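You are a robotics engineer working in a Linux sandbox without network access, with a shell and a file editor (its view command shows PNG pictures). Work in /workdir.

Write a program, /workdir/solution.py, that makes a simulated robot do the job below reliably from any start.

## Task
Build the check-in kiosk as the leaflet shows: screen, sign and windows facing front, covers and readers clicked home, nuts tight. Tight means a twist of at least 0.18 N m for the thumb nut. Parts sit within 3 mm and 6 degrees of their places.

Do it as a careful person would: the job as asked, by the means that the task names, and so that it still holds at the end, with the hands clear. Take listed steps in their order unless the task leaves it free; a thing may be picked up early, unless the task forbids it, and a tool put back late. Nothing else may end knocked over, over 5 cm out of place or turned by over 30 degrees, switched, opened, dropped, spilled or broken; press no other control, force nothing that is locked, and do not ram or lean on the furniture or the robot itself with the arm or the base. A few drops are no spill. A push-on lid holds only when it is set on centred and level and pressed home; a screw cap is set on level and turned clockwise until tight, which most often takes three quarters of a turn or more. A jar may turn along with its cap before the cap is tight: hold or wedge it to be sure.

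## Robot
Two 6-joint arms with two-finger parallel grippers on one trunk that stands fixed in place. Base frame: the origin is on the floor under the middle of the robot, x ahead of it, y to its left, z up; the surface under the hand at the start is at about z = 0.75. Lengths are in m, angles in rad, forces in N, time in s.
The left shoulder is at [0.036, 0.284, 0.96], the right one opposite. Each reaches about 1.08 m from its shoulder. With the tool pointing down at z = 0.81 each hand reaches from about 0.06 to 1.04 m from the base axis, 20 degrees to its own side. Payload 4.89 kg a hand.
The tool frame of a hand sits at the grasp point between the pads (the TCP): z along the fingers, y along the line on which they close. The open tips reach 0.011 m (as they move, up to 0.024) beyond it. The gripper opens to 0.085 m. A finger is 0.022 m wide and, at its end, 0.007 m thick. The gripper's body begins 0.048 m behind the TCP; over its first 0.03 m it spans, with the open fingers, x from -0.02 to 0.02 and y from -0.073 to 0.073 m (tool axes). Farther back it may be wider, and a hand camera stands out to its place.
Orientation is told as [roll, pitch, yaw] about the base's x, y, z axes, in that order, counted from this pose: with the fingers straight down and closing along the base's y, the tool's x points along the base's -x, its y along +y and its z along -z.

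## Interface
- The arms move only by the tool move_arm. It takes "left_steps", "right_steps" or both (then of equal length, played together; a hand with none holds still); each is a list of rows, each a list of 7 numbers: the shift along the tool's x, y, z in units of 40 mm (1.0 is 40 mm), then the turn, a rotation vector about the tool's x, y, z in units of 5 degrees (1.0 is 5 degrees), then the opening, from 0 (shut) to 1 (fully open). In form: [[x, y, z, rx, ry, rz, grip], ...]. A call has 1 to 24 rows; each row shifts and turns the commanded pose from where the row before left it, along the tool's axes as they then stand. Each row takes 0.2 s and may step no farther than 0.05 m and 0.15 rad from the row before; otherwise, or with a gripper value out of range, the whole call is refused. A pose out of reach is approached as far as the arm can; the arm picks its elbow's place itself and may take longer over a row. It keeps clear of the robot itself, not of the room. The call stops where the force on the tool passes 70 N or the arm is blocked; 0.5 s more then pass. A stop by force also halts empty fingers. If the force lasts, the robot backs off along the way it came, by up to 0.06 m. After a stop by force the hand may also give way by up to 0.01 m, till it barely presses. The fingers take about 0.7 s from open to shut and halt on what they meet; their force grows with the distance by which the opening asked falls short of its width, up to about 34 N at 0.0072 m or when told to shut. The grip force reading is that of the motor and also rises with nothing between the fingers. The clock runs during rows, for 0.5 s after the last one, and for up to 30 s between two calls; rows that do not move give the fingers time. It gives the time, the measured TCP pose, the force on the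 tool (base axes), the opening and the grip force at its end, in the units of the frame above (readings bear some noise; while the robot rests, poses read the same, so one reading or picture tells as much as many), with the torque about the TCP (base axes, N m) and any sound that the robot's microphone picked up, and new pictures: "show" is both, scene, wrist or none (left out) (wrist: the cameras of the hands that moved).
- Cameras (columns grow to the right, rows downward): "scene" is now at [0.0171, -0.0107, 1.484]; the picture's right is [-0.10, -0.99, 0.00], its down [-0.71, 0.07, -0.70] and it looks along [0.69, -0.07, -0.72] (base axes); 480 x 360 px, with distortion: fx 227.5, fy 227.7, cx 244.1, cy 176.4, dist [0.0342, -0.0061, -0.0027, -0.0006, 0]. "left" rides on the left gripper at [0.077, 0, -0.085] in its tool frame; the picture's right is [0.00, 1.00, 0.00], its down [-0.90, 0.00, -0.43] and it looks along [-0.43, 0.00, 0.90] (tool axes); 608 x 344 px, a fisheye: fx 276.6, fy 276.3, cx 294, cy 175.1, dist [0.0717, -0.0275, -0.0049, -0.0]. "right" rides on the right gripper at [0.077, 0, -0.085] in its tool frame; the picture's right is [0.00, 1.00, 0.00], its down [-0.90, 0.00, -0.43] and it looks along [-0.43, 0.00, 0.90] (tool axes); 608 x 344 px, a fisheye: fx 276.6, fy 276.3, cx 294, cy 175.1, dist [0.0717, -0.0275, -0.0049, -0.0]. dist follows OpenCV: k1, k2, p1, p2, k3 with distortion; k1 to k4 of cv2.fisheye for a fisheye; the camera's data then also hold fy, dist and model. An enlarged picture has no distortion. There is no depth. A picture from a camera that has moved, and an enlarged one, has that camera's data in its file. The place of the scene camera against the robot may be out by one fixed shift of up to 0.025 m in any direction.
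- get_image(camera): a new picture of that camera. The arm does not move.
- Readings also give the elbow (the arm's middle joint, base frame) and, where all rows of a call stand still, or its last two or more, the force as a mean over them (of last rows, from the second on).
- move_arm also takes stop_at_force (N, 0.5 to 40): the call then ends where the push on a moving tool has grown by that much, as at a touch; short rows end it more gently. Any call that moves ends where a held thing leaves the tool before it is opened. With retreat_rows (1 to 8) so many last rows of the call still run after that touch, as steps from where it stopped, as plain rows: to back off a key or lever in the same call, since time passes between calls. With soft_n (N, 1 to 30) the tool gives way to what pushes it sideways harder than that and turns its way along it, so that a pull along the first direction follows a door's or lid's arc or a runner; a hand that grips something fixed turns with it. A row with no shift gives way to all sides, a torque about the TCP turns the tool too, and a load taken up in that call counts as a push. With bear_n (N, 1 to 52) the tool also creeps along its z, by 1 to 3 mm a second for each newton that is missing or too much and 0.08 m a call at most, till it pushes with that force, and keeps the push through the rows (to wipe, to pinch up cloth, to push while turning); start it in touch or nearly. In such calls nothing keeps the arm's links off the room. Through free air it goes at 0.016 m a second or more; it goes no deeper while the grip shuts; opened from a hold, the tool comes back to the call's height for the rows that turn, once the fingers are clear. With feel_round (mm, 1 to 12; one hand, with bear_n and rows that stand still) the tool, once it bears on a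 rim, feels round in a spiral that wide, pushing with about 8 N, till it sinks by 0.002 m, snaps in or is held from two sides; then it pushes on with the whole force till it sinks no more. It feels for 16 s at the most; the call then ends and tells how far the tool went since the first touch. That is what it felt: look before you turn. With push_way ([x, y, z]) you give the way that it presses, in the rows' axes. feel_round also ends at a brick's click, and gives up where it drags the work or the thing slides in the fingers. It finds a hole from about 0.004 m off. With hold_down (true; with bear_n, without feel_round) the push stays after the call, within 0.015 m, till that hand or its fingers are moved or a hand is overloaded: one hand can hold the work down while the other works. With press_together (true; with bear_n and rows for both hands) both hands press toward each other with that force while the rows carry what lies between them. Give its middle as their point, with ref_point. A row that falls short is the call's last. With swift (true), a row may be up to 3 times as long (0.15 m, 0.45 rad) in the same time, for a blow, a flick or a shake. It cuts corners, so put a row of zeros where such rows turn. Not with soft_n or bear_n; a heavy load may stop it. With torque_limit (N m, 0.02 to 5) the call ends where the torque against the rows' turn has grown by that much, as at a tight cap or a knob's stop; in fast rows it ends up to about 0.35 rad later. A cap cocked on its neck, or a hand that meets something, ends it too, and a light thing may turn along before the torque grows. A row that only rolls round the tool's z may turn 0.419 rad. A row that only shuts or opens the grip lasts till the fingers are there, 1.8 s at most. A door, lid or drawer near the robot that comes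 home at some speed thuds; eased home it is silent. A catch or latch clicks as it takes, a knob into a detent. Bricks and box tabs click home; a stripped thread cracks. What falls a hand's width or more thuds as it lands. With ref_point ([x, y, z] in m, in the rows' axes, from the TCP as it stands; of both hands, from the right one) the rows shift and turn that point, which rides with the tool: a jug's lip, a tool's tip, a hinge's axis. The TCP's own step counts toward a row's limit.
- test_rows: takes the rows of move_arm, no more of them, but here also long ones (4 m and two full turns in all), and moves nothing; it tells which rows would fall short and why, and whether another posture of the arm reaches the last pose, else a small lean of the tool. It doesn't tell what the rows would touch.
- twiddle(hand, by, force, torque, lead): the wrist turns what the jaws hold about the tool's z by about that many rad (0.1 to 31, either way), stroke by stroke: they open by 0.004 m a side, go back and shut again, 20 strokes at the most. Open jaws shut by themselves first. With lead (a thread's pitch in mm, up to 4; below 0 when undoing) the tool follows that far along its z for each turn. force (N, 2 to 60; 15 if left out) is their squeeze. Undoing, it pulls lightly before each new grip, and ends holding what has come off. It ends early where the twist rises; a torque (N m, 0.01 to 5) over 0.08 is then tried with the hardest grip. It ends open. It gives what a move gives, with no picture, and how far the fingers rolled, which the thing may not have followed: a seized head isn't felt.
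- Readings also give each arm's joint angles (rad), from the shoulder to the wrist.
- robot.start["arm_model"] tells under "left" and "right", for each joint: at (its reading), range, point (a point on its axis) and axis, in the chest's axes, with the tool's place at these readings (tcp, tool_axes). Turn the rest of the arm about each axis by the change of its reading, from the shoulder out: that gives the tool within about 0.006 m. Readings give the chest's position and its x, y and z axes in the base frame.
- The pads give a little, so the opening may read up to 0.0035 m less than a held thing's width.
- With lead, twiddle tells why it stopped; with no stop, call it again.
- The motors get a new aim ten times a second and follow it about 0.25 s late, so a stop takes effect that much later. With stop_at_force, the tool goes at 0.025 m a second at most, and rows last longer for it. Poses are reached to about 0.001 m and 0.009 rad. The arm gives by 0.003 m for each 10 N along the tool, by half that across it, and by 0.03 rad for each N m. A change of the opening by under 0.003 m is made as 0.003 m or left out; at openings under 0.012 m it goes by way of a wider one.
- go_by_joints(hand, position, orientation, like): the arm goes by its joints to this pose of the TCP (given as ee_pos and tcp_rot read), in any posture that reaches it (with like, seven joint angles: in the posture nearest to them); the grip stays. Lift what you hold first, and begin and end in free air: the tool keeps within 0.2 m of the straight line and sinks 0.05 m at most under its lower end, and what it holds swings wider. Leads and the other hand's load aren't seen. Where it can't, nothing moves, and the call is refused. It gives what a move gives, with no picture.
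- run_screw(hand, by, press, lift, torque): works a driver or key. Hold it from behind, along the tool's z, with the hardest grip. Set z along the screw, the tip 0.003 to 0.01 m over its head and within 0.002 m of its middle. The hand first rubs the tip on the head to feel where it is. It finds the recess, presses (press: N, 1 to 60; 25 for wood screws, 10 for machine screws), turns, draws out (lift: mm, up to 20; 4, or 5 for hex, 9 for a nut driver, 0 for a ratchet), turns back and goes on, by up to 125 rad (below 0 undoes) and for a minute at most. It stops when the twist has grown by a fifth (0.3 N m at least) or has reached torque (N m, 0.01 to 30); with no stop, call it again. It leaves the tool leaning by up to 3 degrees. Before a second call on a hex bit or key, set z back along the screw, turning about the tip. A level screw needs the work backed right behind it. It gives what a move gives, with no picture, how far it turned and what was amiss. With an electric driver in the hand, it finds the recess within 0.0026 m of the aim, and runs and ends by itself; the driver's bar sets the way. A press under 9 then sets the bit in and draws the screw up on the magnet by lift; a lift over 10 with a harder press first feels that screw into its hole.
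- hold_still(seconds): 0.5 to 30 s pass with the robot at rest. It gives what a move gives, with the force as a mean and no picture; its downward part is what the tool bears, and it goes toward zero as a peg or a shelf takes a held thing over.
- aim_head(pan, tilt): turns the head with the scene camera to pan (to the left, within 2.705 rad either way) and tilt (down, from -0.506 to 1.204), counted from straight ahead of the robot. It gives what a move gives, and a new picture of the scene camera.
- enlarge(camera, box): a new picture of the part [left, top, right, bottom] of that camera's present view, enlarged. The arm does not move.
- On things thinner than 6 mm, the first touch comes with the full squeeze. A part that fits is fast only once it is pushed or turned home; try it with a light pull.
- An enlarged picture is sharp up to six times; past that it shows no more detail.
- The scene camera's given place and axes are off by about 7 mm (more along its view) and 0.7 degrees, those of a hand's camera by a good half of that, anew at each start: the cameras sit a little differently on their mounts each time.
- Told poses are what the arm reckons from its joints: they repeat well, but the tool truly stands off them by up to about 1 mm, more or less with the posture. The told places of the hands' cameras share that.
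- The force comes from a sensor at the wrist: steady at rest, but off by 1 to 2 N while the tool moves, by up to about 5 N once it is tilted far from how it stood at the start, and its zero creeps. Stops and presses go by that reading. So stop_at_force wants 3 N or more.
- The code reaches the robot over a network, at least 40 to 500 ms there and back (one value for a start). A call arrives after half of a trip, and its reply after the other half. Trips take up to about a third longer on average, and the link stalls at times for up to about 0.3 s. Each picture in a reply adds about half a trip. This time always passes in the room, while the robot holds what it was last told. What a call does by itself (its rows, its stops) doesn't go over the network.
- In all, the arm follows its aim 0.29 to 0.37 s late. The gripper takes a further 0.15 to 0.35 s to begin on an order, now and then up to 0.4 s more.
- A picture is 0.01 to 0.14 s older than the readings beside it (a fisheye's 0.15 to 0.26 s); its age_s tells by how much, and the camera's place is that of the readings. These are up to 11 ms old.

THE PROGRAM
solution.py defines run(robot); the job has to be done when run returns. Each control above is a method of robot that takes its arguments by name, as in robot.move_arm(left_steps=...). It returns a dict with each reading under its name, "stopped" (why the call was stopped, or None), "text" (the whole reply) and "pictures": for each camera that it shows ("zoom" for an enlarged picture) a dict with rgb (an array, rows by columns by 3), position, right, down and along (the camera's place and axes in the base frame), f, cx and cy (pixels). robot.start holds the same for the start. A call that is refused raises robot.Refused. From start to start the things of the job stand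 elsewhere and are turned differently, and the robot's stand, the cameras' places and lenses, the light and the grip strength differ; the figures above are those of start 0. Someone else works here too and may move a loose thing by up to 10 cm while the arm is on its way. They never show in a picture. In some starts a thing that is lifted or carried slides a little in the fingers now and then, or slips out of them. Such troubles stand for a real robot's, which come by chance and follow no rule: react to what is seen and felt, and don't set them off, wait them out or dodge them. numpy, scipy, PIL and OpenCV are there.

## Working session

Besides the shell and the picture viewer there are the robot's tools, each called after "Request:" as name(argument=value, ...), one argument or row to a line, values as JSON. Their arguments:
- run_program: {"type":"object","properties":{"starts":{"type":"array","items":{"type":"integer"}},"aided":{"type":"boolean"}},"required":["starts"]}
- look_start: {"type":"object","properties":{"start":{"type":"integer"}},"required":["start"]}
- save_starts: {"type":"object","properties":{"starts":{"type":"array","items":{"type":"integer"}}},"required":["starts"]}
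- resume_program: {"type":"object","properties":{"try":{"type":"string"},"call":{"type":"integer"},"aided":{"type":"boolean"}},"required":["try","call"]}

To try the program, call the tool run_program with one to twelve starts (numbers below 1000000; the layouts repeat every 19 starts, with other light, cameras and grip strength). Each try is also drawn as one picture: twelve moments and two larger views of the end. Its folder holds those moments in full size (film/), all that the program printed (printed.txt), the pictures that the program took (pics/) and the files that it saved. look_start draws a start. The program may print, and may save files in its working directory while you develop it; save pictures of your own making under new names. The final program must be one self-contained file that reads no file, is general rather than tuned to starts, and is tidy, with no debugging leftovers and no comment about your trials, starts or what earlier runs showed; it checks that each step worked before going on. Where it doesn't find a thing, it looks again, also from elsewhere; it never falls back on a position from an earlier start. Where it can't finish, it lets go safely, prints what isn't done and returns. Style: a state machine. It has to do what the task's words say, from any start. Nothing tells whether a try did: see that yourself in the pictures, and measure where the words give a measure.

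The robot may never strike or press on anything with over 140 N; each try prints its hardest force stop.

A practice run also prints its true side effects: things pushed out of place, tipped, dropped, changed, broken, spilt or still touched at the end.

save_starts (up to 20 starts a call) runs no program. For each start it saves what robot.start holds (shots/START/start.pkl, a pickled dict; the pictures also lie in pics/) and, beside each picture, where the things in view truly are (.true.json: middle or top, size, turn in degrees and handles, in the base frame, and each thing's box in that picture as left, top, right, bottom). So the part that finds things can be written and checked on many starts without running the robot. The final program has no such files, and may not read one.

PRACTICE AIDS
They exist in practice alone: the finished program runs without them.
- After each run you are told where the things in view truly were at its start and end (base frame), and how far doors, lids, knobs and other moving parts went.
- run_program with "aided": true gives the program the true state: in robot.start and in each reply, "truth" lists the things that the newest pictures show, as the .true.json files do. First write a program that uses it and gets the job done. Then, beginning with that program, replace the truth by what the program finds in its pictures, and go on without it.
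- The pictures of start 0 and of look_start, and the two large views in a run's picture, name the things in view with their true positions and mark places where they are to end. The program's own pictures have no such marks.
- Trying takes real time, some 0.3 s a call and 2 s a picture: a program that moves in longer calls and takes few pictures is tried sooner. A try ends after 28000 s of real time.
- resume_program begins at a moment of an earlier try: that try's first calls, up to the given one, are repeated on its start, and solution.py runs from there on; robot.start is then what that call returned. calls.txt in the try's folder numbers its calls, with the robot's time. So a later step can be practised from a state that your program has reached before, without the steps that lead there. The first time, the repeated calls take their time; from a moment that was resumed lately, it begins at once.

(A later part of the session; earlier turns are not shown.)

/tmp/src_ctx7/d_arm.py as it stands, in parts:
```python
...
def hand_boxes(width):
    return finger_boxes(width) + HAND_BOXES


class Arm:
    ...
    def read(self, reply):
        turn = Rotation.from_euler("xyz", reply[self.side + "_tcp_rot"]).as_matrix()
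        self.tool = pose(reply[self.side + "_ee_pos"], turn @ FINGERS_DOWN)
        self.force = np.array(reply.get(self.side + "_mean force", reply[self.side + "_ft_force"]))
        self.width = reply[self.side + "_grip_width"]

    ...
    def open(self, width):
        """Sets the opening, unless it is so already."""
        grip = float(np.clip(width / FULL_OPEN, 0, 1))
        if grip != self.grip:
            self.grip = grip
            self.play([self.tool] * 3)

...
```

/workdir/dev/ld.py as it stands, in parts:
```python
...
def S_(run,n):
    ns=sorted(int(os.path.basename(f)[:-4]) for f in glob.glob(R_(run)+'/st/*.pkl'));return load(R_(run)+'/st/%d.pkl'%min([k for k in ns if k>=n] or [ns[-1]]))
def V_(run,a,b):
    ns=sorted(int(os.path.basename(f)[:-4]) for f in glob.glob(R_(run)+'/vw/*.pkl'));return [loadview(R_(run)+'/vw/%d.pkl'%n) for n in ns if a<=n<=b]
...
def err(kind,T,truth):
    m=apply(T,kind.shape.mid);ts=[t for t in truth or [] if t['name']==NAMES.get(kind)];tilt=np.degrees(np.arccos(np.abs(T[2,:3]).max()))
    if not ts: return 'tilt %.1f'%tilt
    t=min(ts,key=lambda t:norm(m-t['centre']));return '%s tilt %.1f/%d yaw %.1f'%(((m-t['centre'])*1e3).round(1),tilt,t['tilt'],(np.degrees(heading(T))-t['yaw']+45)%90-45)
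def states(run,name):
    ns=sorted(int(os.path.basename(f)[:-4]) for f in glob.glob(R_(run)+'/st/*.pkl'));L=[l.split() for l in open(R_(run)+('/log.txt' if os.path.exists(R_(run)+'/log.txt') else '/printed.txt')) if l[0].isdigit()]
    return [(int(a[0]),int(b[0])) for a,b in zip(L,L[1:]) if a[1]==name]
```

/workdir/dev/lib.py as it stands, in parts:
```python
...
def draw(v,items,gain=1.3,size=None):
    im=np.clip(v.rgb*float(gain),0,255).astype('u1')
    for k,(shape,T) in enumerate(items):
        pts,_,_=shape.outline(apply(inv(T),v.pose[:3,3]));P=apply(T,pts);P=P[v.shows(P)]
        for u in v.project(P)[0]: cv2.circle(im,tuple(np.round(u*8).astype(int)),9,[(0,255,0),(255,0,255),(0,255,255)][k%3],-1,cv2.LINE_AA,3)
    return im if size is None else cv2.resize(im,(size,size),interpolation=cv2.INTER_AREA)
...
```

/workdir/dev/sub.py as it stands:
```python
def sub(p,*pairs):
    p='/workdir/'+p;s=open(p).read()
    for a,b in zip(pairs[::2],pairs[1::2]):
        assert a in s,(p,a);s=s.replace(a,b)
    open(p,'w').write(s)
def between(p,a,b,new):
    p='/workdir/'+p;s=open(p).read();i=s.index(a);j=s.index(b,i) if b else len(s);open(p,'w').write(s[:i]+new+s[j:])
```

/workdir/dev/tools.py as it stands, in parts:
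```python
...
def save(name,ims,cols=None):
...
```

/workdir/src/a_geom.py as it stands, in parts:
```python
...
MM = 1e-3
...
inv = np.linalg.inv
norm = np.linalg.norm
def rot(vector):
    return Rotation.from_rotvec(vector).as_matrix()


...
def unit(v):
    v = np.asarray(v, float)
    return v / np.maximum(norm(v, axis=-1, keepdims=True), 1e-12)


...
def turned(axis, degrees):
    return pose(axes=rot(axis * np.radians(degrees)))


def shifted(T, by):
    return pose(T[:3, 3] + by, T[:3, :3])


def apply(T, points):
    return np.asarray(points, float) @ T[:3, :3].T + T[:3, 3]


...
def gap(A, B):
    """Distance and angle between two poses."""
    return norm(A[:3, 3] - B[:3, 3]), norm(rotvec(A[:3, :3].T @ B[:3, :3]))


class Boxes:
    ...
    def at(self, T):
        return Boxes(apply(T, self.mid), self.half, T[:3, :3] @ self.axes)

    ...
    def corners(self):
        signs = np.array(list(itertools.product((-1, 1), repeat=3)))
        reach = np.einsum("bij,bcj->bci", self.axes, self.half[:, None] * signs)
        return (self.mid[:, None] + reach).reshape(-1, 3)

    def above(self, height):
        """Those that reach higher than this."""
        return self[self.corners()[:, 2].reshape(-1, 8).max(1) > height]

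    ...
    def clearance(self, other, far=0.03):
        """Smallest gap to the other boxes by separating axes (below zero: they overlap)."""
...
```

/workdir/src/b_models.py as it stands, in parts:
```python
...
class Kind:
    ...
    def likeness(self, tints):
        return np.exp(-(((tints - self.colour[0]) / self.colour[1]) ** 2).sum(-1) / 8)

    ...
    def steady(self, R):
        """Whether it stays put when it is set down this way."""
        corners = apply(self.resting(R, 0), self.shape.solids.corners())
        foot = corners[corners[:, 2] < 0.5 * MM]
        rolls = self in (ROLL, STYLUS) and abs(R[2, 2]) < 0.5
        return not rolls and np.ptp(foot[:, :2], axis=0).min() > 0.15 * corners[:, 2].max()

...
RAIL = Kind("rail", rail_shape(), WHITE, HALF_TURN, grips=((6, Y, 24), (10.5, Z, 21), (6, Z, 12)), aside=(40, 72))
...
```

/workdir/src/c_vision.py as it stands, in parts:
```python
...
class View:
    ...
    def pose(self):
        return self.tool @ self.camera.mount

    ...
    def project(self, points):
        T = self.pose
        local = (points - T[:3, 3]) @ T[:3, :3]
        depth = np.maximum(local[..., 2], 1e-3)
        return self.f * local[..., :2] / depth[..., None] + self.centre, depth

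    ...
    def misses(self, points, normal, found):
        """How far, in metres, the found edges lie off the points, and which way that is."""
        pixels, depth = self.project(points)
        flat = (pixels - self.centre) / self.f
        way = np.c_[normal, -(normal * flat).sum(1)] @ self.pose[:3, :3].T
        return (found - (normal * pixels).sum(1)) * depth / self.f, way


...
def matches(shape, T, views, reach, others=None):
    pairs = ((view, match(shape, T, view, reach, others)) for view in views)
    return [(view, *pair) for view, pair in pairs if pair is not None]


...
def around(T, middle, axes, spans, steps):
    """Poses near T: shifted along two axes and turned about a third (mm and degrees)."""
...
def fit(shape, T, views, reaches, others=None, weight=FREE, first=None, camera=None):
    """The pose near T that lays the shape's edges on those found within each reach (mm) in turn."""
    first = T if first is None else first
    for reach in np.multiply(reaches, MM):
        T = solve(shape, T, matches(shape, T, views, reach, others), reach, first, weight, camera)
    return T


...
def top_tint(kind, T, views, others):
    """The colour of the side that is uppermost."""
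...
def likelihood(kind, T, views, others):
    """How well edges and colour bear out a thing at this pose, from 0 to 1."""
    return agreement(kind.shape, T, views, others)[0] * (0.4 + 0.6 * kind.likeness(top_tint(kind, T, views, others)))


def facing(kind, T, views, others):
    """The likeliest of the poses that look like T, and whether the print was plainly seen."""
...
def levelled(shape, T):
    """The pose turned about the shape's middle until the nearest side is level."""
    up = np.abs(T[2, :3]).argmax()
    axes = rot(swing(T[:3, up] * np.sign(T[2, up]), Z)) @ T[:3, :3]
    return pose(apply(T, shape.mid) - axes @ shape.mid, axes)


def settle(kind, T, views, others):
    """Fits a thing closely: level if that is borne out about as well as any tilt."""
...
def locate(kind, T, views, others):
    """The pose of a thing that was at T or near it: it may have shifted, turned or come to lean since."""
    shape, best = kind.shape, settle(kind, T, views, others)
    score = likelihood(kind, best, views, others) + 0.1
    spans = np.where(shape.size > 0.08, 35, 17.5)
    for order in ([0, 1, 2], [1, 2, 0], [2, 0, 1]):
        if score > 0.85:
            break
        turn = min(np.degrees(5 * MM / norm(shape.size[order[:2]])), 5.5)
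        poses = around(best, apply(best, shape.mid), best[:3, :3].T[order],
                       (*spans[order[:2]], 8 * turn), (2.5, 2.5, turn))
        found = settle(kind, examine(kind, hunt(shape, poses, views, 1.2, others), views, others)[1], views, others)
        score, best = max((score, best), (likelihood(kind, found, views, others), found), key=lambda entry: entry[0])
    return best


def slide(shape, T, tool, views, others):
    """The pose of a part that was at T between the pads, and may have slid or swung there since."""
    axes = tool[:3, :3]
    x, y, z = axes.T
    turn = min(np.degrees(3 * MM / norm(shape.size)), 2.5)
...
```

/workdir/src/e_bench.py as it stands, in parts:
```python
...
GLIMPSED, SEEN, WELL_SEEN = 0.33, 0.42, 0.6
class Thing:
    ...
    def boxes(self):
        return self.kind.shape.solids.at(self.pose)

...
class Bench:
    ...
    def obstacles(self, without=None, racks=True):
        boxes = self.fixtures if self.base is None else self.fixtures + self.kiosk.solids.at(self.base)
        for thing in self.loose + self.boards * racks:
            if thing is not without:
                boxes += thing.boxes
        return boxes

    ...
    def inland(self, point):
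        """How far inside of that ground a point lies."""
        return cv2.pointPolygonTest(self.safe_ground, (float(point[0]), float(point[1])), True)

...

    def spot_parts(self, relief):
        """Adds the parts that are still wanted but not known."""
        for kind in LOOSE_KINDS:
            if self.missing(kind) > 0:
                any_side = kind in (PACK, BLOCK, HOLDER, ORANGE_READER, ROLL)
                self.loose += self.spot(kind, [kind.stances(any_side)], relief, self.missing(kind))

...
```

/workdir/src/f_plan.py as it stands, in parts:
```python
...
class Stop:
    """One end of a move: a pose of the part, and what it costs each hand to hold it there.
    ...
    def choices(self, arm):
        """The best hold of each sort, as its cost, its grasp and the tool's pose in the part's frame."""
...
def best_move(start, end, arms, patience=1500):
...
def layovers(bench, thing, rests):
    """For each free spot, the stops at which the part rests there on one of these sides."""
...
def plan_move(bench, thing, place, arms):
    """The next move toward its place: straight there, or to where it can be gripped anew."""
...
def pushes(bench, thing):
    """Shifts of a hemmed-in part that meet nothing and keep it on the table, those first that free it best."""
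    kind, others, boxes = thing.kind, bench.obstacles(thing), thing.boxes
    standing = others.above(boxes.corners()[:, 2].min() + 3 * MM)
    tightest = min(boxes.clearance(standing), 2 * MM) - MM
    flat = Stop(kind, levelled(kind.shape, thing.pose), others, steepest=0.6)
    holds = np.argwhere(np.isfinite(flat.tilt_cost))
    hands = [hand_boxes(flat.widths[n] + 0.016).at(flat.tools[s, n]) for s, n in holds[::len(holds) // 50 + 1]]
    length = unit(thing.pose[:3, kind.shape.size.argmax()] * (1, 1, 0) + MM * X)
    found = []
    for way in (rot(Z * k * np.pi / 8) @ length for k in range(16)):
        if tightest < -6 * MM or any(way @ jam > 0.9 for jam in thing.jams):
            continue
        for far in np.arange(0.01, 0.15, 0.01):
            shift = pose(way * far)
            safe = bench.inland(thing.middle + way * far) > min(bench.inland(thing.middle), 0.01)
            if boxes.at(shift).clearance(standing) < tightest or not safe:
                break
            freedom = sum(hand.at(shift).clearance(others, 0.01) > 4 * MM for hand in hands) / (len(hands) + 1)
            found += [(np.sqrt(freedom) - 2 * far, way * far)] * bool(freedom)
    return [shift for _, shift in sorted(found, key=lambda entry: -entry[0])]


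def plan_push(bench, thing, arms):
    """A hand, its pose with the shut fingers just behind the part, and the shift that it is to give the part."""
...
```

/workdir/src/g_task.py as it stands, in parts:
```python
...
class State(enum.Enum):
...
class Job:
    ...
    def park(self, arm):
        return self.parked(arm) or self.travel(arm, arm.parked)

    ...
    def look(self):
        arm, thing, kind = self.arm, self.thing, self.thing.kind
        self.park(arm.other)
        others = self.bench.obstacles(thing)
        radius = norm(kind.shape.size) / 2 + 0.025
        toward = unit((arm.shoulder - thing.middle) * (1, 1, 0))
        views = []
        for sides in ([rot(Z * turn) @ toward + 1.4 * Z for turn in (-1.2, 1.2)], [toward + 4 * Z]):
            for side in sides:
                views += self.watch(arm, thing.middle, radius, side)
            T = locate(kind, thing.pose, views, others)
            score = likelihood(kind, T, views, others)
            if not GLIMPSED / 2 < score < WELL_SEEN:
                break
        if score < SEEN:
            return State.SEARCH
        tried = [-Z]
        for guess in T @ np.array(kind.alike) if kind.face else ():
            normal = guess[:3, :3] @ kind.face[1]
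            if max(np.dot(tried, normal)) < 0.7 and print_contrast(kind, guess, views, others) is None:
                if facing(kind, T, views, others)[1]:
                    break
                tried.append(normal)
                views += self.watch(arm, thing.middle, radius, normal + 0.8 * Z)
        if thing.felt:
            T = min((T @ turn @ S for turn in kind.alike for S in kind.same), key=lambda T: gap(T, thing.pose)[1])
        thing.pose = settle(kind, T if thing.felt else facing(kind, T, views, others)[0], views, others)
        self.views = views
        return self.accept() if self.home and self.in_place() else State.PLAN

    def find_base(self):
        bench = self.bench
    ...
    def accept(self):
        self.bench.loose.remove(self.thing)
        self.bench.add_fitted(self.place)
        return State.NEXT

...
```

View /workdir/v/a.png

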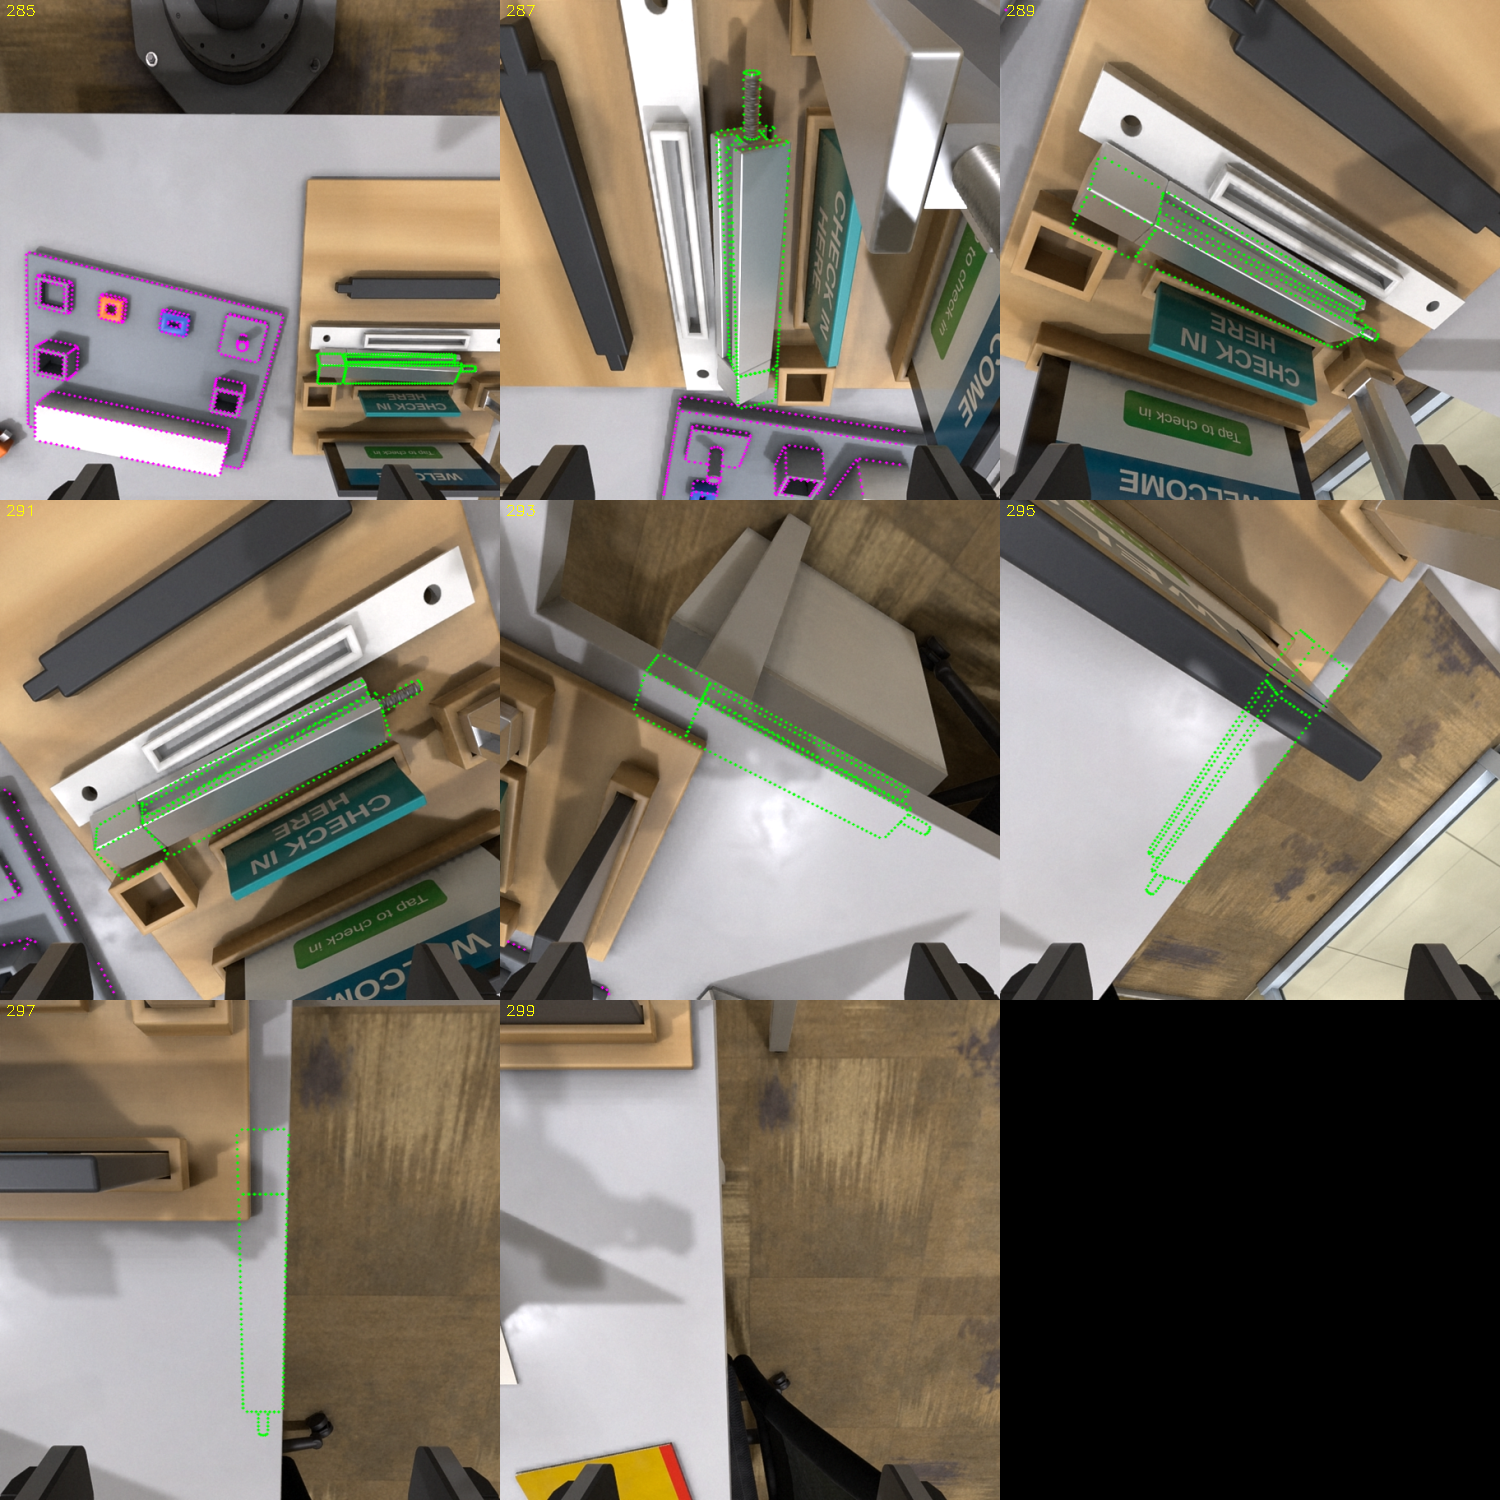

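```bash
cd /workdir; cat > dev/t7.py <<'EOF'
# long-edge and cross-edge agreement of LOOK results
exec(open('/workdir/dev/ld.py').read())
def parts(shape,T,views,others):
    H=[];C=[]
    ax=shape.size.argmax()
    for view, points, normal, found, strength, index in matches(shape, T, views, 1.2 * MM, others):
        points = apply(T, points)
        slack = 0.4 * MM + 0.7 * view.project(points)[1] / view.f
        H.append(strength * np.exp(-0.5 * (view.misses(points, normal, found)[0] / slack) ** 2));C.append(np.abs(shape.samples[index,3+ax])<.7)
    if not H: return 0,0,0,0
    H=np.concatenate(H);C=np.concatenate(C)
    return H.sum()/(len(H)+5),H[~C].sum()/((~C).sum()+2),H[C].sum()/(C.sum()+2),C.mean()
for run in sys.argv[2:]:
    for a,b in states(run,'LOOK'):
        job,st=S_(run,b)
        if job.thing is None or st is State.SEARCH and False: continue
        k=job.thing.kind
        if k.size_ratio if False else k.shape.size.max()<.08: continue
        if sys.argv[1]!='all' and k.name not in sys.argv[1].split(','): continue
        views=V_(run,a+1,b);o=job.bench.obstacles(job.thing);T=job.thing.pose
        if not views: continue
        for v in views: v.camera=job.arm.camera if v.camera.side==job.arm.side else job.arm.other.camera
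        print(run,a,k.name,st.name,'%.2f long %.2f cross %.2f share %.2f'%parts(k.shape,T,views,o),'lik %.2f old %.2f'%(likelihood(k,T,views,o),likelihood(k,T,job.first_views,o)),err(k,T,views[-1].truth),flush=True)
EOF
export OMP_NUM_THREADS=1; nproc; (python dev/t7.py post 028_start10 | head -16 > /tmp/o1 &  python dev/t7.py all 022_start9 > /tmp/o2 & python dev/t7.py all 022_start11 >/tmp/o3 & python dev/t7.py all 026_start13 > /tmp/o4; wait); cat /tmp/o[1-4]
```

```text
1
028_start10 266 post SEARCH 0.12 long 0.12 cross 0.12 share 0.30 lik 0.12 old 0.70 [ 34.2 -81.6  70.5] tilt 0.0/90 yaw 3.7
028_start10 285 post PLAN 0.45 long 0.48 cross 0.36 share 0.22 lik 0.45 old 0.09 [2.3 0.8 2.7] tilt 18.5/90 yaw 1.6
028_start10 291 post PLAN 0.43 long 0.54 cross 0.05 share 0.22 lik 0.43 old 0.34 [ 136.9   30.2 -105.7] tilt 0.0/0 yaw 0.1
028_start10 330 post PLAN 0.46 long 0.54 cross 0.25 share 0.28 lik 0.45 old 0.13 [-14.8   0.7  14.2] tilt 14.3/90 yaw -0.5
028_start10 346 post PLAN 0.89 long 0.94 cross 0.01 share 0.03 lik 0.89 old 0.78 [-213.1  -19.7  -33.6] tilt 19.2/90 yaw 1.0
028_start10 419 post PLAN 0.85 long 0.90 cross 0.77 share 0.34 lik 0.85 old 0.12 [0.1 0.1 0.5] tilt 0.0/90 yaw 0.4
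028_start10 489 post PLAN 0.82 long 0.89 cross 0.68 share 0.34 lik 0.82 old 0.12 [ 0.1 -0.1  0.6] tilt 0.0/90 yaw 0.4
028_start10 494 post PLAN 0.67 long 0.70 cross 0.54 share 0.16 lik 0.67 old 0.22 [-24.4  -8.5  -9.2] tilt 0.0/90 yaw 0.5
028_start10 505 post PLAN 0.67 long 0.71 cross 0.51 share 0.17 lik 0.67 old 0.20 [-24.5  -8.7  -9.3] tilt 0.0/90 yaw 0.5
028_start10 517 post PLAN 0.62 long 0.65 cross 0.54 share 0.22 lik 0.62 old 0.18 [-24.7 -30.3  -9.4] tilt 0.0/90 yaw 0.4
028_start10 529 post PLAN 0.68 long 0.72 cross 0.53 share 0.17 lik 0.68 old 0.20 [-24.5  -8.5  -9.4] tilt 0.0/90 yaw 0.5
028_start10 541 post PLAN 0.66 long 0.71 cross 0.47 share 0.20 lik 0.66 old 0.19 [-24.5  -8.9  -8.9] tilt 0.0/90 yaw 0.5
028_start10 553 post PLAN 0.66 long 0.71 cross 0.48 share 0.21 lik 0.66 old 0.19 [-24.6  -9.1  -8.9] tilt 0.0/90 yaw 0.5
028_start10 565 post PLAN 0.67 long 0.71 cross 0.49 share 0.18 lik 0.67 old 0.21 [-24.6  -8.3  -9.1] tilt 0.0/90 yaw 0.5
028_start10 577 post PLAN 0.65 long 0.72 cross 0.43 share 0.22 lik 0.65 old 0.19 [-24.6  -8.8  -8.5] tilt 0.0/90 yaw 0.5
028_start10 589 post PLAN 0.66 long 0.72 cross 0.47 share 0.21 lik 0.66 old 0.21 [-24.4  -9.   -8.9] tilt 0.0/90 yaw 0.5
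022_start9 192 ballast cover PLAN 0.91 long 0.95 cross 0.77 share 0.20 lik 0.90 old 0.56 [ 0.2 -0.3  0.2] tilt 0.0/0 yaw 0.5
022_start9 197 ballast cover PLAN 0.90 long 0.91 cross 0.86 share 0.20 lik 0.89 old 0.55 [0.1 0.8 0. ] tilt 0.0/0 yaw 0.2
022_start9 228 post PLAN 0.72 long 0.72 cross 0.71 share 0.24 lik 0.72 old 0.44 [0.1 0.2 0.4] tilt 0.0/0 yaw 1.0
022_start9 258 post PLAN 0.70 long 0.70 cross 0.70 share 0.23 lik 0.70 old 0.44 [ 0.2 -0.6  0.5] tilt 0.0/0 yaw 1.4
022_start9 288 sill PLAN 0.78 long 0.82 cross 0.62 share 0.19 lik 0.77 old 0.57 [ 0.3 -1.1  1.5] tilt 0.0/0 yaw 0.4
022_start9 319 tablet PLAN 0.83 long 0.86 cross 0.78 share 0.30 lik 0.82 old 0.57 [-0.  -1.2  1.2] tilt 0.0/0 yaw 0.0
022_start9 351 rail PLAN 0.90 long 0.94 cross 0.66 share 0.13 lik 0.89 old 0.58 [-0.  -0.4  1.7] tilt 0.0/0 yaw 0.5
022_start9 356 rail PLAN 0.85 long 0.87 cross 0.73 share 0.14 lik 0.85 old 0.58 [0.3 1.1 0.5] tilt 0.0/0 yaw 0.2
022_start9 448 sign PLAN 0.86 long 0.89 cross 0.80 share 0.34 lik 0.83 old 0.57 [-0.2 -1.3  1.5] tilt 0.0/0 yaw 0.3
022_start9 453 sign PLAN 0.88 long 0.89 cross 0.87 share 0.28 lik 0.88 old 0.63 [0.1 1.2 0.3] tilt 0.0/0 yaw 0.4
022_start9 662 stylus PLAN 0.84 long 0.89 cross 0.66 share 0.17 lik 0.84 old 0.60 [ 0.7  0.4 -0. ] tilt 0.0/0 yaw 6.7
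022_start11 191 ballast cover PLAN 0.84 long 0.89 cross 0.65 share 0.20 lik 0.84 old 0.69 [0.4 0.8 0.7] tilt 0.0/0 yaw -0.2
022_start11 221 post PLAN 0.74 long 0.75 cross 0.72 share 0.23 lik 0.74 old 0.63 [ 0.4  0.7 -0. ] tilt 0.0/0 yaw 0.2
022_start11 250 post PLAN 0.67 long 0.64 cross 0.76 share 0.24 lik 0.66 old 0.52 [0.1 0.6 0.3] tilt 0.0/0 yaw 0.6
022_start11 279 sill PLAN 0.72 long 0.77 cross 0.54 share 0.19 lik 0.72 old 0.60 [-0.1  0.   2.1] tilt 0.0/0 yaw -0.2
022_start11 310 tablet PLAN 0.89 long 0.88 cross 0.90 share 0.32 lik 0.88 old 0.65 [0.1 0.  1.3] tilt 0.0/0 yaw -0.3
022_start11 341 rail PLAN 0.90 long 0.94 cross 0.69 share 0.14 lik 0.89 old 0.61 [0.4 0.5 0.8] tilt 0.0/0 yaw -0.1
022_start11 538 sign PLAN 0.84 long 0.88 cross 0.78 share 0.34 lik 0.83 old 0.61 [ 0.1 -0.2  0.8] tilt 0.0/0 yaw -0.4
022_start11 902 stylus PLAN 0.63 long 0.67 cross 0.47 share 0.16 lik 0.63 old 0.33 [ 0.1 -0.7  0.4] tilt 0.0/0 yaw -14.5
026_start13 350 ballast cover PLAN 0.91 long 0.96 cross 0.68 share 0.20 lik 0.90 old 0.73 [ 0.  -0.5  0.9] tilt 0.0/0 yaw 0.5
026_start13 365 ballast cover PLAN 0.91 long 0.95 cross 0.81 share 0.25 lik 0.91 old 0.41 [ 0.4 -0.3  0.3] tilt 0.0/0 yaw 0.0
026_start13 397 post PLAN 0.72 long 0.72 cross 0.73 share 0.23 lik 0.72 old 0.47 [-0.5 -0.2  0.3] tilt 0.0/0 yaw 1.3
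026_start13 426 post PLAN 0.70 long 0.70 cross 0.69 share 0.24 lik 0.70 old 0.40 [-0.  -0.8  0.1] tilt 0.0/0 yaw 1.5
026_start13 441 post PLAN 0.69 long 0.69 cross 0.69 share 0.24 lik 0.69 old 0.50 [ 0.2 -0.7  0.8] tilt 0.0/0 yaw 1.6
026_start13 472 sill PLAN 0.83 long 0.86 cross 0.70 share 0.19 lik 0.83 old 0.65 [-0.2 -0.4  1.3] tilt 0.0/0 yaw 0.5
026_start13 502 sill PLAN 0.76 long 0.77 cross 0.75 share 0.15 lik 0.75 old 0.11 [ 0.3 -0.6  0.2] tilt 7.3/6 yaw 0.4
026_start13 519 sill PLAN 0.77 long 0.79 cross 0.68 share 0.17 lik 0.77 old 0.04 [-0.4  0.9  1.5] tilt 0.0/0 yaw 0.2
026_start13 557 tablet PLAN 0.88 long 0.89 cross 0.88 share 0.30 lik 0.88 old 0.61 [-0.5 -0.7  1.3] tilt 0.0/0 yaw 0.4
026_start13 595 rail PLAN 0.89 long 0.94 cross 0.62 share 0.14 lik 0.87 old 0.66 [-0.3 -0.2  2.1] tilt 0.0/0 yaw 0.3
026_start13 694 sign PLAN 0.87 long 0.90 cross 0.82 share 0.34 lik 0.85 old 0.65 [-0.4 -0.5  0.9] tilt 0.0/0 yaw 0.4
026_start13 1010 stylus PLAN 0.86 long 0.93 cross 0.58 share 0.17 lik 0.85 old 0.48 [ 0.1  0.5 -0.9] tilt 0.0/0 yaw -6.6
026_start13 1025 stylus PLAN 0.88 long 0.93 cross 0.66 share 0.17 lik 0.87 old 0.51 [-0.3  0.4 -0.3] tilt 0.0/0 yaw 31.2Traceback (most recent call last):
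  File "/workdir/dev/t7.py", line 23, in <module>
    print(run,a,k.name,st.name,'%.2f long %.2f cross %.2f share %.2f'%parts(k.shape,T,views,o),'lik %.2f old %.2f'%(likelihood(k,T,views,o),likelihood(k,T,job.first_views,o)),err(k,T,views[-1].truth),flush=True)
    ~~~~~^^^^^^^^^^^^^^^^^^^^^^^^^^^^^^^^^^^^^^^^^^^^^^^^^^^^^^^^^^^^^^^^^^^^^^^^^^^^^^^^^^^^^^^^^^^^^^^^^^^^^^^^^^^^^^^^^^^^^^^^^^^^^^^^^^^^^^^^^^^^^^^^^^^^^^^^^^^^^^^^^^^^^^^^^^^^^^^^^^^^^^^^^^^^^^^^^^^^^^^^^^
BrokenPipeError: [Errno 32] Broken pipe
Exception ignored on flushing sys.stdout:
BrokenPipeError: [Errno 32] Broken pipe
```

```bash
cd /workdir; cat > /tmp/e11.py <<'EOF'
exec(open('/workdir/dev/sub.py').read())
between('src/c_vision.py','def agreement(','def around(','''def support(shape, T, views, others):
    """How well the views bear out each visible piece of the shape's edges, and which piece that is."""
    hits, pieces = [np.zeros(0)], [np.zeros(0, int)]
    for view, points, normal, found, strength, index in matches(shape, T, views, 1.2 * MM, others):
        points = apply(T, points)
        slack = 0.4 * MM + 0.7 * view.project(points)[1] / view.f
        hits.append(strength * np.exp(-0.5 * (view.misses(points, normal, found)[0] / slack) ** 2))
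        pieces.append(index)
    return np.concatenate(hits), np.concatenate(pieces)


def agreement(shape, T, views, others=None):
    """The share of the shape's visible edges that the views bear out, and how many are visible."""
    hits, _ = support(shape, T, views, others)
    return hits.sum() / (len(hits) + 5), len(hits)


''')
between('src/c_vision.py','def likelihood(','def facing(','''def likelihood(kind, T, views, others):
    """How well edges and colour bear out a thing at this pose, from 0 to 1.

    Any long edge passes for the side of a long thing, so its ends have to show as well.
    """
    hits, pieces = support(kind.shape, T, views, others)
    ends = hits[np.abs(kind.shape.samples[pieces, 3 + kind.shape.size.argmax()]) < 0.7]
    share = hits.sum() / (len(hits) + 5)
    share = min(share, 0.4 * share + ends.sum() / (len(ends) + 1))
    return share * (0.4 + 0.6 * kind.likeness(top_tint(kind, T, views, others)))


''')
EOF
python /tmp/e11.py; ./dev.sh ''; cat dev/lib.py | head -30; cat > /tmp/t.py <<'EOF'
exec(open('/workdir/dev/ld.py').read())
job,st=S_(28,291);b=job.bench;th=job.thing;k=th.kind;sh=k.shape;o=b.obstacles(th);views=V_(28,286,291)
print(len(views),likelihood(k,th.pose,views,o),th.pose)
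res=[]
for roll in range(0,180,10):
  for dz in (-3,0,3):
    M=pose(sh.mid);T=shifted(th.pose@M@turned(Z,roll)@inv(M),dz*MM*Z)
    T=fit(sh,T,views,(4,3,2,1.5,1),o);res.append((likelihood(k,T,views,o),roll,dz,T))
res.sort(key=lambda r:-r[0])
for r in res[:6]: print(r[:3],r[3][2,:3],err(k,r[3],views[-1].truth))
save('a',[draw(v,[(sh,res[0][3])],1.2,600) for v in views],3)
EOF
OMP_NUM_THREADS=1 python /tmp/t.py
```

```text
import sys,pickle,glob,os,time; sys.path.insert(0,'/workdir/dev')
from tools import save,ortho
from collections import defaultdict
for f in sorted(glob.glob('/workdir/src/*.py')): exec(compile(open(f).read(),f,'exec'))
np.set_printoptions(precision=3,suppress=True,linewidth=200)
def draw(v,items,gain=1.3,size=None):
    im=np.clip(v.rgb*float(gain),0,255).astype('u1')
    for k,(shape,T) in enumerate(items):
        pts,_,_=shape.outline(apply(inv(T),v.pose[:3,3]));P=apply(T,pts);P=P[v.shows(P)]
        for u in v.project(P)[0]: cv2.circle(im,tuple(np.round(u*8).astype(int)),9,[(0,255,0),(255,0,255),(0,255,255)][k%3],-1,cv2.LINE_AA,3)
    return im if size is None else cv2.resize(im,(size,size),interpolation=cv2.INTER_AREA)
def drawboxes(im,v,B,col=(255,255,0)):
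    C=B.corners().reshape(-1,8,3)
    for c in C:
        u=v.project(c)[0]
        for i in range(8):
            for b in(1,2,4):
                if not i&b: cv2.line(im,tuple(np.round(u[i]).astype(int)),tuple(np.round(u[i|b]).astype(int)),col,1,cv2.LINE_AA)
    return im
def loadviews(f):
    d=pickle.load(open(f,'rb'));M={'left':Camera(),'right':Camera()};V=defaultdict(list)
    for p in d['views']:
        fb=finger_boxes(p['w']);fb.half+=.002
        v=View(p,p['tool'],M[p['side']],fb.at(p['tool']));v.p=p;v.side=p['side'];V[p['tag']].append(v)
    return V,M,d['truth']
def loadall(st):
    V,M,truth=loadviews(f'runs/008_start{st}/pics.pkl');cal=pickle.load(open(f'runs/008_start{st}/cal.pkl','rb'))
    for s in M: M[s].mount,M[s].plate,B=cal[s]
    return V,M,truth,loadbench(st)
KINDS={k.name:k for k in LOOSE_KINDS}
3 0.44703727751206923 [[-0.949  0.316  0.017  0.582]
 [ 0.023  0.016  1.     0.113]
 [ 0.316  0.949 -0.022  0.78 ]
 [ 0.     0.     0.     1.   ]]
(np.float64(0.5913558115293548), 10, -3) [0.57  0.821 0.018] [ 1.1  0.6 -0.6] tilt 34.8/90 yaw 1.8
(np.float64(0.4905585568177408), 20, -3) [0.577 0.817 0.021] [ 1.8  0.7 -1. ] tilt 35.2/90 yaw 2.5
(np.float64(0.45526535670667323), 10, 0) [ 0.48   0.876 -0.046] [2.  0.6 4.3] tilt 28.8/90 yaw 0.2
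(np.float64(0.45291184617587293), 0, 0) [ 0.332  0.943 -0.026] [2.2 0.9 3. ] tilt 19.4/90 yaw 1.4
(np.float64(0.44998921612977294), 0, 3) [ 0.384  0.922 -0.042] [1.8 0.2 4. ] tilt 22.7/90 yaw 0.7
(np.float64(0.4495846345573629), 10, 3) [ 0.5    0.865 -0.042] [2.1 0.3 4.4] tilt 30.1/90 yaw 0.4
```

View /workdir/v/a.png

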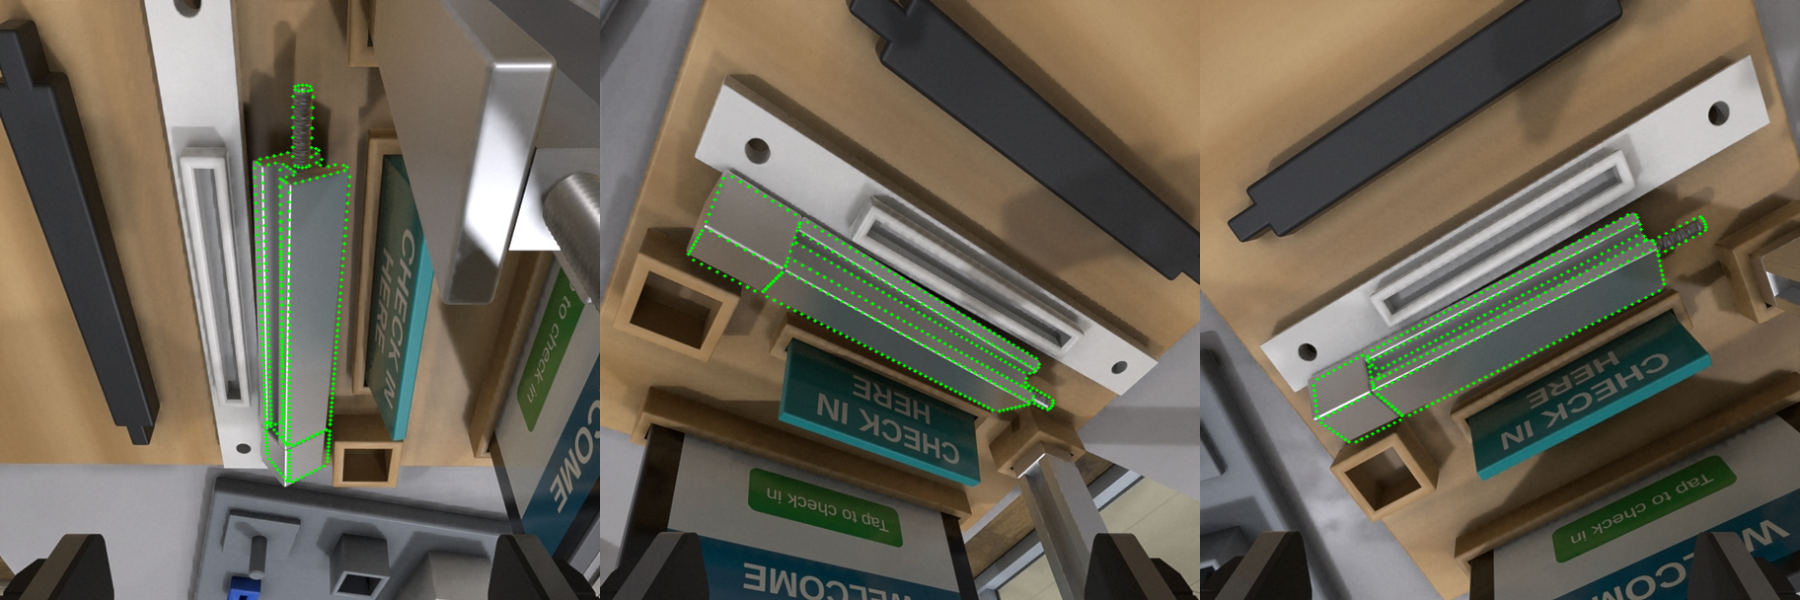

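```bash
cd /workdir; cat > /tmp/e12.py <<'EOF'
exec(open('/workdir/dev/sub.py').read())
sub('src/c_vision.py','''        score, best = max((score, best), (likelihood(kind, found, views, others), found), key=lambda entry: entry[0])
    return best
''','''        score, best = max((score, best), (likelihood(kind, found, views, others), found), key=lambda entry: entry[0])
    levers = norm(shape.size * (1 - np.eye(3)), axis=1) / 2
    for shift, turn in np.random.default_rng(0).normal(0, 3.5 * MM, (60, 2, 3)) if 0.25 < score < 0.72 else ():
        guess = best @ pose(shape.mid + shift, rot(turn / levers)) @ pose(-shape.mid)
        found = fit(shape, guess, views, (4, 3, 2, 1.5, 1), others)
        score, best = max((score, best), (likelihood(kind, found, views, others), found), key=lambda entry: entry[0])
    return best
''')
sub('src/g_task.py','''        if score < SEEN:
            return State.SEARCH
''','''        buried = kind.shape.solids.at(T).clearance(bench.obstacles(thing, racks=False)) < -6 * MM
        if score < SEEN or (buried and self.sweeps):
            return State.SEARCH
''','''        arm, thing, kind = self.arm, self.thing, self.thing.kind
        self.park(arm.other)
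        others = self.bench.obstacles(thing)
        radius''','''        arm, bench, thing, kind = self.arm, self.bench, self.thing, self.thing.kind
        self.park(arm.other)
        others = bench.obstacles(thing)
        radius''','''        self.views = views
        return self.accept() if''','''        self.views = views
        if self.sweeps:
            bench.refit_neighbours(thing, views)
        return self.accept() if''')
sub('src/e_bench.py','''    def spot_parts(self''','''    def refit_neighbours(self, thing, views):
        """Follows the parts that a falling thing may have jostled."""
        for other in self.loose:
            if other is not thing and other.boxes.clearance(thing.boxes) < 0.025:
                others = self.obstacles(other)
                T = locate(other.kind, other.pose, views, others)
                if likelihood(other.kind, T, views, others) > WELL_SEEN and gap(T, other.pose)[1] < 0.8:
                    other.pose = T

    def spot_parts(self''')
EOF
python /tmp/e12.py; ./dev.sh ''; cat > /tmp/t.py <<'EOF'
exec(open('/workdir/dev/ld.py').read())
for a,c in ((285,291),(330,337),(419,424)):
    job,st=S_(28,a);b=job.bench;th=job.thing;k=th.kind;sh=k.shape;o=b.obstacles(th);views=V_(28,a+1,c);t=time.time()
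    T=settle(k,facing(k,locate(k,th.pose,views,o),views,o)[0],views,o);th.pose=T
    print(a,len(views),'%.2f'%likelihood(k,T,views,o),err(k,T,views[-1].truth),time.time()-t)
    b.refit_neighbours(th,views)
    for x in b.loose+b.boards:
        if x is not th and th.boxes.clearance(x.boxes)<.025: print('   ',x.kind.name, round(1e3*th.boxes.clearance(x.boxes),1), err(x.kind,x.pose,views[-1].truth) if x in b.loose else '')
    m,f=plan_move(b,job.thing,job.place,(job.arm,job.arm.other));print(m and (m.cost,m.width),f,time.time()-t)
    P=pushes(b,th);print(np.array(P[:6]),time.time()-t)
    d=plan_push(b,job.thing,(job.arm,job.arm.other));print(d and (d[0].side,d[1][:3,3],d[2]),time.time()-t)
EOF
OMP_NUM_THREADS=1 python /tmp/t.py
```

```text
285 3 0.76 [-0.2  0.2  1.5] tilt 35.5/90 yaw 0.5 14.758631706237793
    post 15.5 [ 0.6 -0.2 -0.3] tilt 0.0/0 yaw 0.7
    sign 15.3 [ 0.5 -0.3  0.7] tilt 12.4/13 yaw 0.0
    rail -0.4 [0.4 0.1 1.4] tilt 0.0/0 yaw 0.4
    frame board 0.6 
None False 24.717233657836914
[] 24.778605222702026
None 24.83500051498413
330 3 0.44 [-15.9  -0.9  20.5] tilt 14.9/90 yaw 0.1 11.278038740158081
    rail -3.3 [0.3 0.  1. ] tilt 0.0/0 yaw 0.5
    frame board 12.1 
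(np.float64(3.0530564546955867), np.float64(0.023600000000000003)) True 12.51183032989502
[[-0.01   0.     0.   ]
 [-0.009  0.004  0.   ]
 [-0.009 -0.004  0.   ]
 [-0.007 -0.007  0.   ]
 [-0.014  0.014  0.   ]
 [-0.018  0.008  0.   ]] 13.01339077949524
('left', array([0.598, 0.196, 0.798]), array([-0.01,  0.  ,  0.  ])) 13.529987812042236
419 2 0.85 [0.1 0.1 0.5] tilt 0.0/90 yaw 0.4 1.0062956809997559
    post 23.8 [ 0.3 -0.2  0.2] tilt 0.0/0 yaw -1.7
    sign 22.7 [ 0.3 -0.3  0.7] tilt 12.6/13 yaw 0.1
    rail 0.3 [-0.2 -0.4  1.2] tilt 0.0/0 yaw 0.5
    frame board 0.4 
None False 10.548634767532349
[] 10.72601580619812
None 10.90557050704956
```

```bash
cd /workdir; python - <<'EOF'
exec(open('/workdir/dev/sub.py').read())
sub('src/f_plan.py','if boxes.at(shift).clearance(standing) < tightest or not safe:','if boxes.at(shift).clearance(standing) < tightest - 0.03 * far or not safe:')
EOF
cat > /tmp/t.py <<'EOF'
exec(open('/workdir/dev/ld.py').read())
for a,c in ((285,291),(419,424)):
    job,st=S_(28,a);b=job.bench;th=job.thing;k=th.kind;sh=k.shape;o=b.obstacles(th);views=V_(28,a+1,c);t=time.time()
    T=settle(k,facing(k,locate(k,th.pose,views,o),views,o)[0],views,o);th.pose=T
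    b.refit_neighbours(th,views)
    P=pushes(b,th);print(np.array(P[:6]),time.time()-t)
    d=plan_push(b,job.thing,(job.arm,job.arm.other));print(d and (d[0].side,d[1][:3,3],d[2]),time.time()-t)
    others=b.obstacles(th);standing = others.above(th.boxes.corners()[:, 2].min() + 3 * MM);way=unit(T[:3,2]*(1,1,0))
    flat = Stop(k, levelled(k.shape, th.pose), others, steepest=0.6)
    holds = np.argwhere(np.isfinite(flat.tilt_cost))
    hands = [hand_boxes(flat.widths[n] + 0.016).at(flat.tools[s, n]) for s, n in holds[::len(holds) // 50 + 1]]
    for far in np.arange(-.06,.2,.02): print('%.2f %.1f inland %.3f'%(far,1e3*th.boxes.at(pose(way*far)).clearance(standing),b.inland(th.middle+way*far)),sum(h.at(pose(way*far)).clearance(others,.01)>.004 for h in hands),len(hands))
EOF
OMP_NUM_THREADS=1 python /tmp/t.py
```

```text
[] 21.480475425720215
None 21.55124258995056
-0.06 -5.5 inland 0.161 0 48
-0.04 -0.2 inland 0.156 0 48
-0.02 -0.5 inland 0.151 0 48
0.00 -0.4 inland 0.133 0 48
0.02 0.1 inland 0.113 0 48
0.04 -4.5 inland 0.093 0 48
0.06 -4.8 inland 0.073 0 48
0.08 -5.0 inland 0.053 0 48
0.10 -5.2 inland 0.033 0 48
0.12 -5.4 inland 0.013 0 48
0.14 -5.6 inland -0.007 0 48
0.16 -5.7 inland -0.027 5 48
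0.18 -6.2 inland -0.047 11 48
[] 4.760958433151245
None 4.936368703842163
-0.06 -5.8 inland 0.163 0 48
-0.04 0.5 inland 0.159 0 48
-0.02 0.3 inland 0.153 0 48
0.00 0.3 inland 0.133 0 48
0.02 0.3 inland 0.113 0 48
0.04 0.4 inland 0.093 0 48
0.06 0.4 inland 0.073 0 48
0.08 0.4 inland 0.053 0 48
0.10 0.4 inland 0.033 0 48
0.12 0.5 inland 0.013 0 48
0.14 0.5 inland -0.007 1 48
0.16 0.5 inland -0.027 10 48
0.18 0.5 inland -0.047 21 48
```

```bash
cd /workdir; cat > /tmp/t.py <<'EOF'
exec(open('/workdir/dev/ld.py').read())
import copy
def plan_clearing(bench, thing, arms):
    near = sorted((other for other in bench.loose if other is not thing), key=lambda other: other.boxes.clearance(thing.boxes))
    for other in near[:3]:
        rest = levelled(other.kind.shape, other.pose)[:3, :3]
        print(other.kind.name, other.boxes.clearance(thing.boxes), other.kind.steady(rest))
        if other.boxes.clearance(thing.boxes) < 0.025 and other.kind.steady(rest):
            start = Stop(other.kind, other.pose, bench.obstacles(other))
            print([len(start.choices(a)) for a in arms])
            for stops in layovers(bench, other, [rest]):
                moves = [move for stop in stops if stop.kind.shape.solids.at(stop.pose).clearance(thing.boxes, 0.05) > 0.04 and (move := best_move(start, stop, arms))]
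                if moves: return other, min(moves, key=lambda move: move.cost)
    return None, None
for run,a,c in ((28,285,291),(28,419,424),(27,283,287)):
    job,st=S_(run,a);b=job.bench;th=job.thing;k=th.kind;sh=k.shape;o=b.obstacles(th);views=V_(run,a+1,c);t=time.time()
    T=settle(k,facing(k,locate(k,th.pose,views,o),views,o)[0],views,o);th.pose=T
    b.refit_neighbours(th,views);t=time.time()
    other,m=plan_clearing(b,th,(job.arm,job.arm.other));print(other and (other.kind.name,m.cost,m.pick[:3,3],m.end.pose[:3,3]),time.time()-t)
    b.loose=[x for x in b.loose if x.kind is not RAIL]
    if a==285: th.pose=shifted(levelled(sh,T),-.005*Z-.004*X)
    m,f=plan_move(b,job.thing,job.place,(job.arm,job.arm.other));print(m and (m.cost,m.width),f,time.time()-t)
EOF
OMP_NUM_THREADS=1 python /tmp/t.py
```

```text
rail -0.00041322454054406314 True
[0, 0]
sign 0.015349481078750449 False
post 0.015526507987003904 False
None 28.499303817749023
(np.float64(0.9148772612677304), np.float64(0.023600000000000003)) False 33.301950454711914
rail 0.00031259858800564865 True
[0, 0]
sign 0.022703119131001547 False
post 0.02376662476235332 False
None 24.240301370620728
(np.float64(0.9837567722538547), np.float64(0.023600000000000003)) False 26.623263120651245
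rail 0.008870686647337653 True
[4, 4]
('rail', np.float64(4.415806840219775), array([0.552, 0.289, 0.786]), array([0.449, 0.212, 0.759])) 7.989811420440674
(np.float64(1.042118811817649), np.float64(0.0216)) False 13.452669143676758
```

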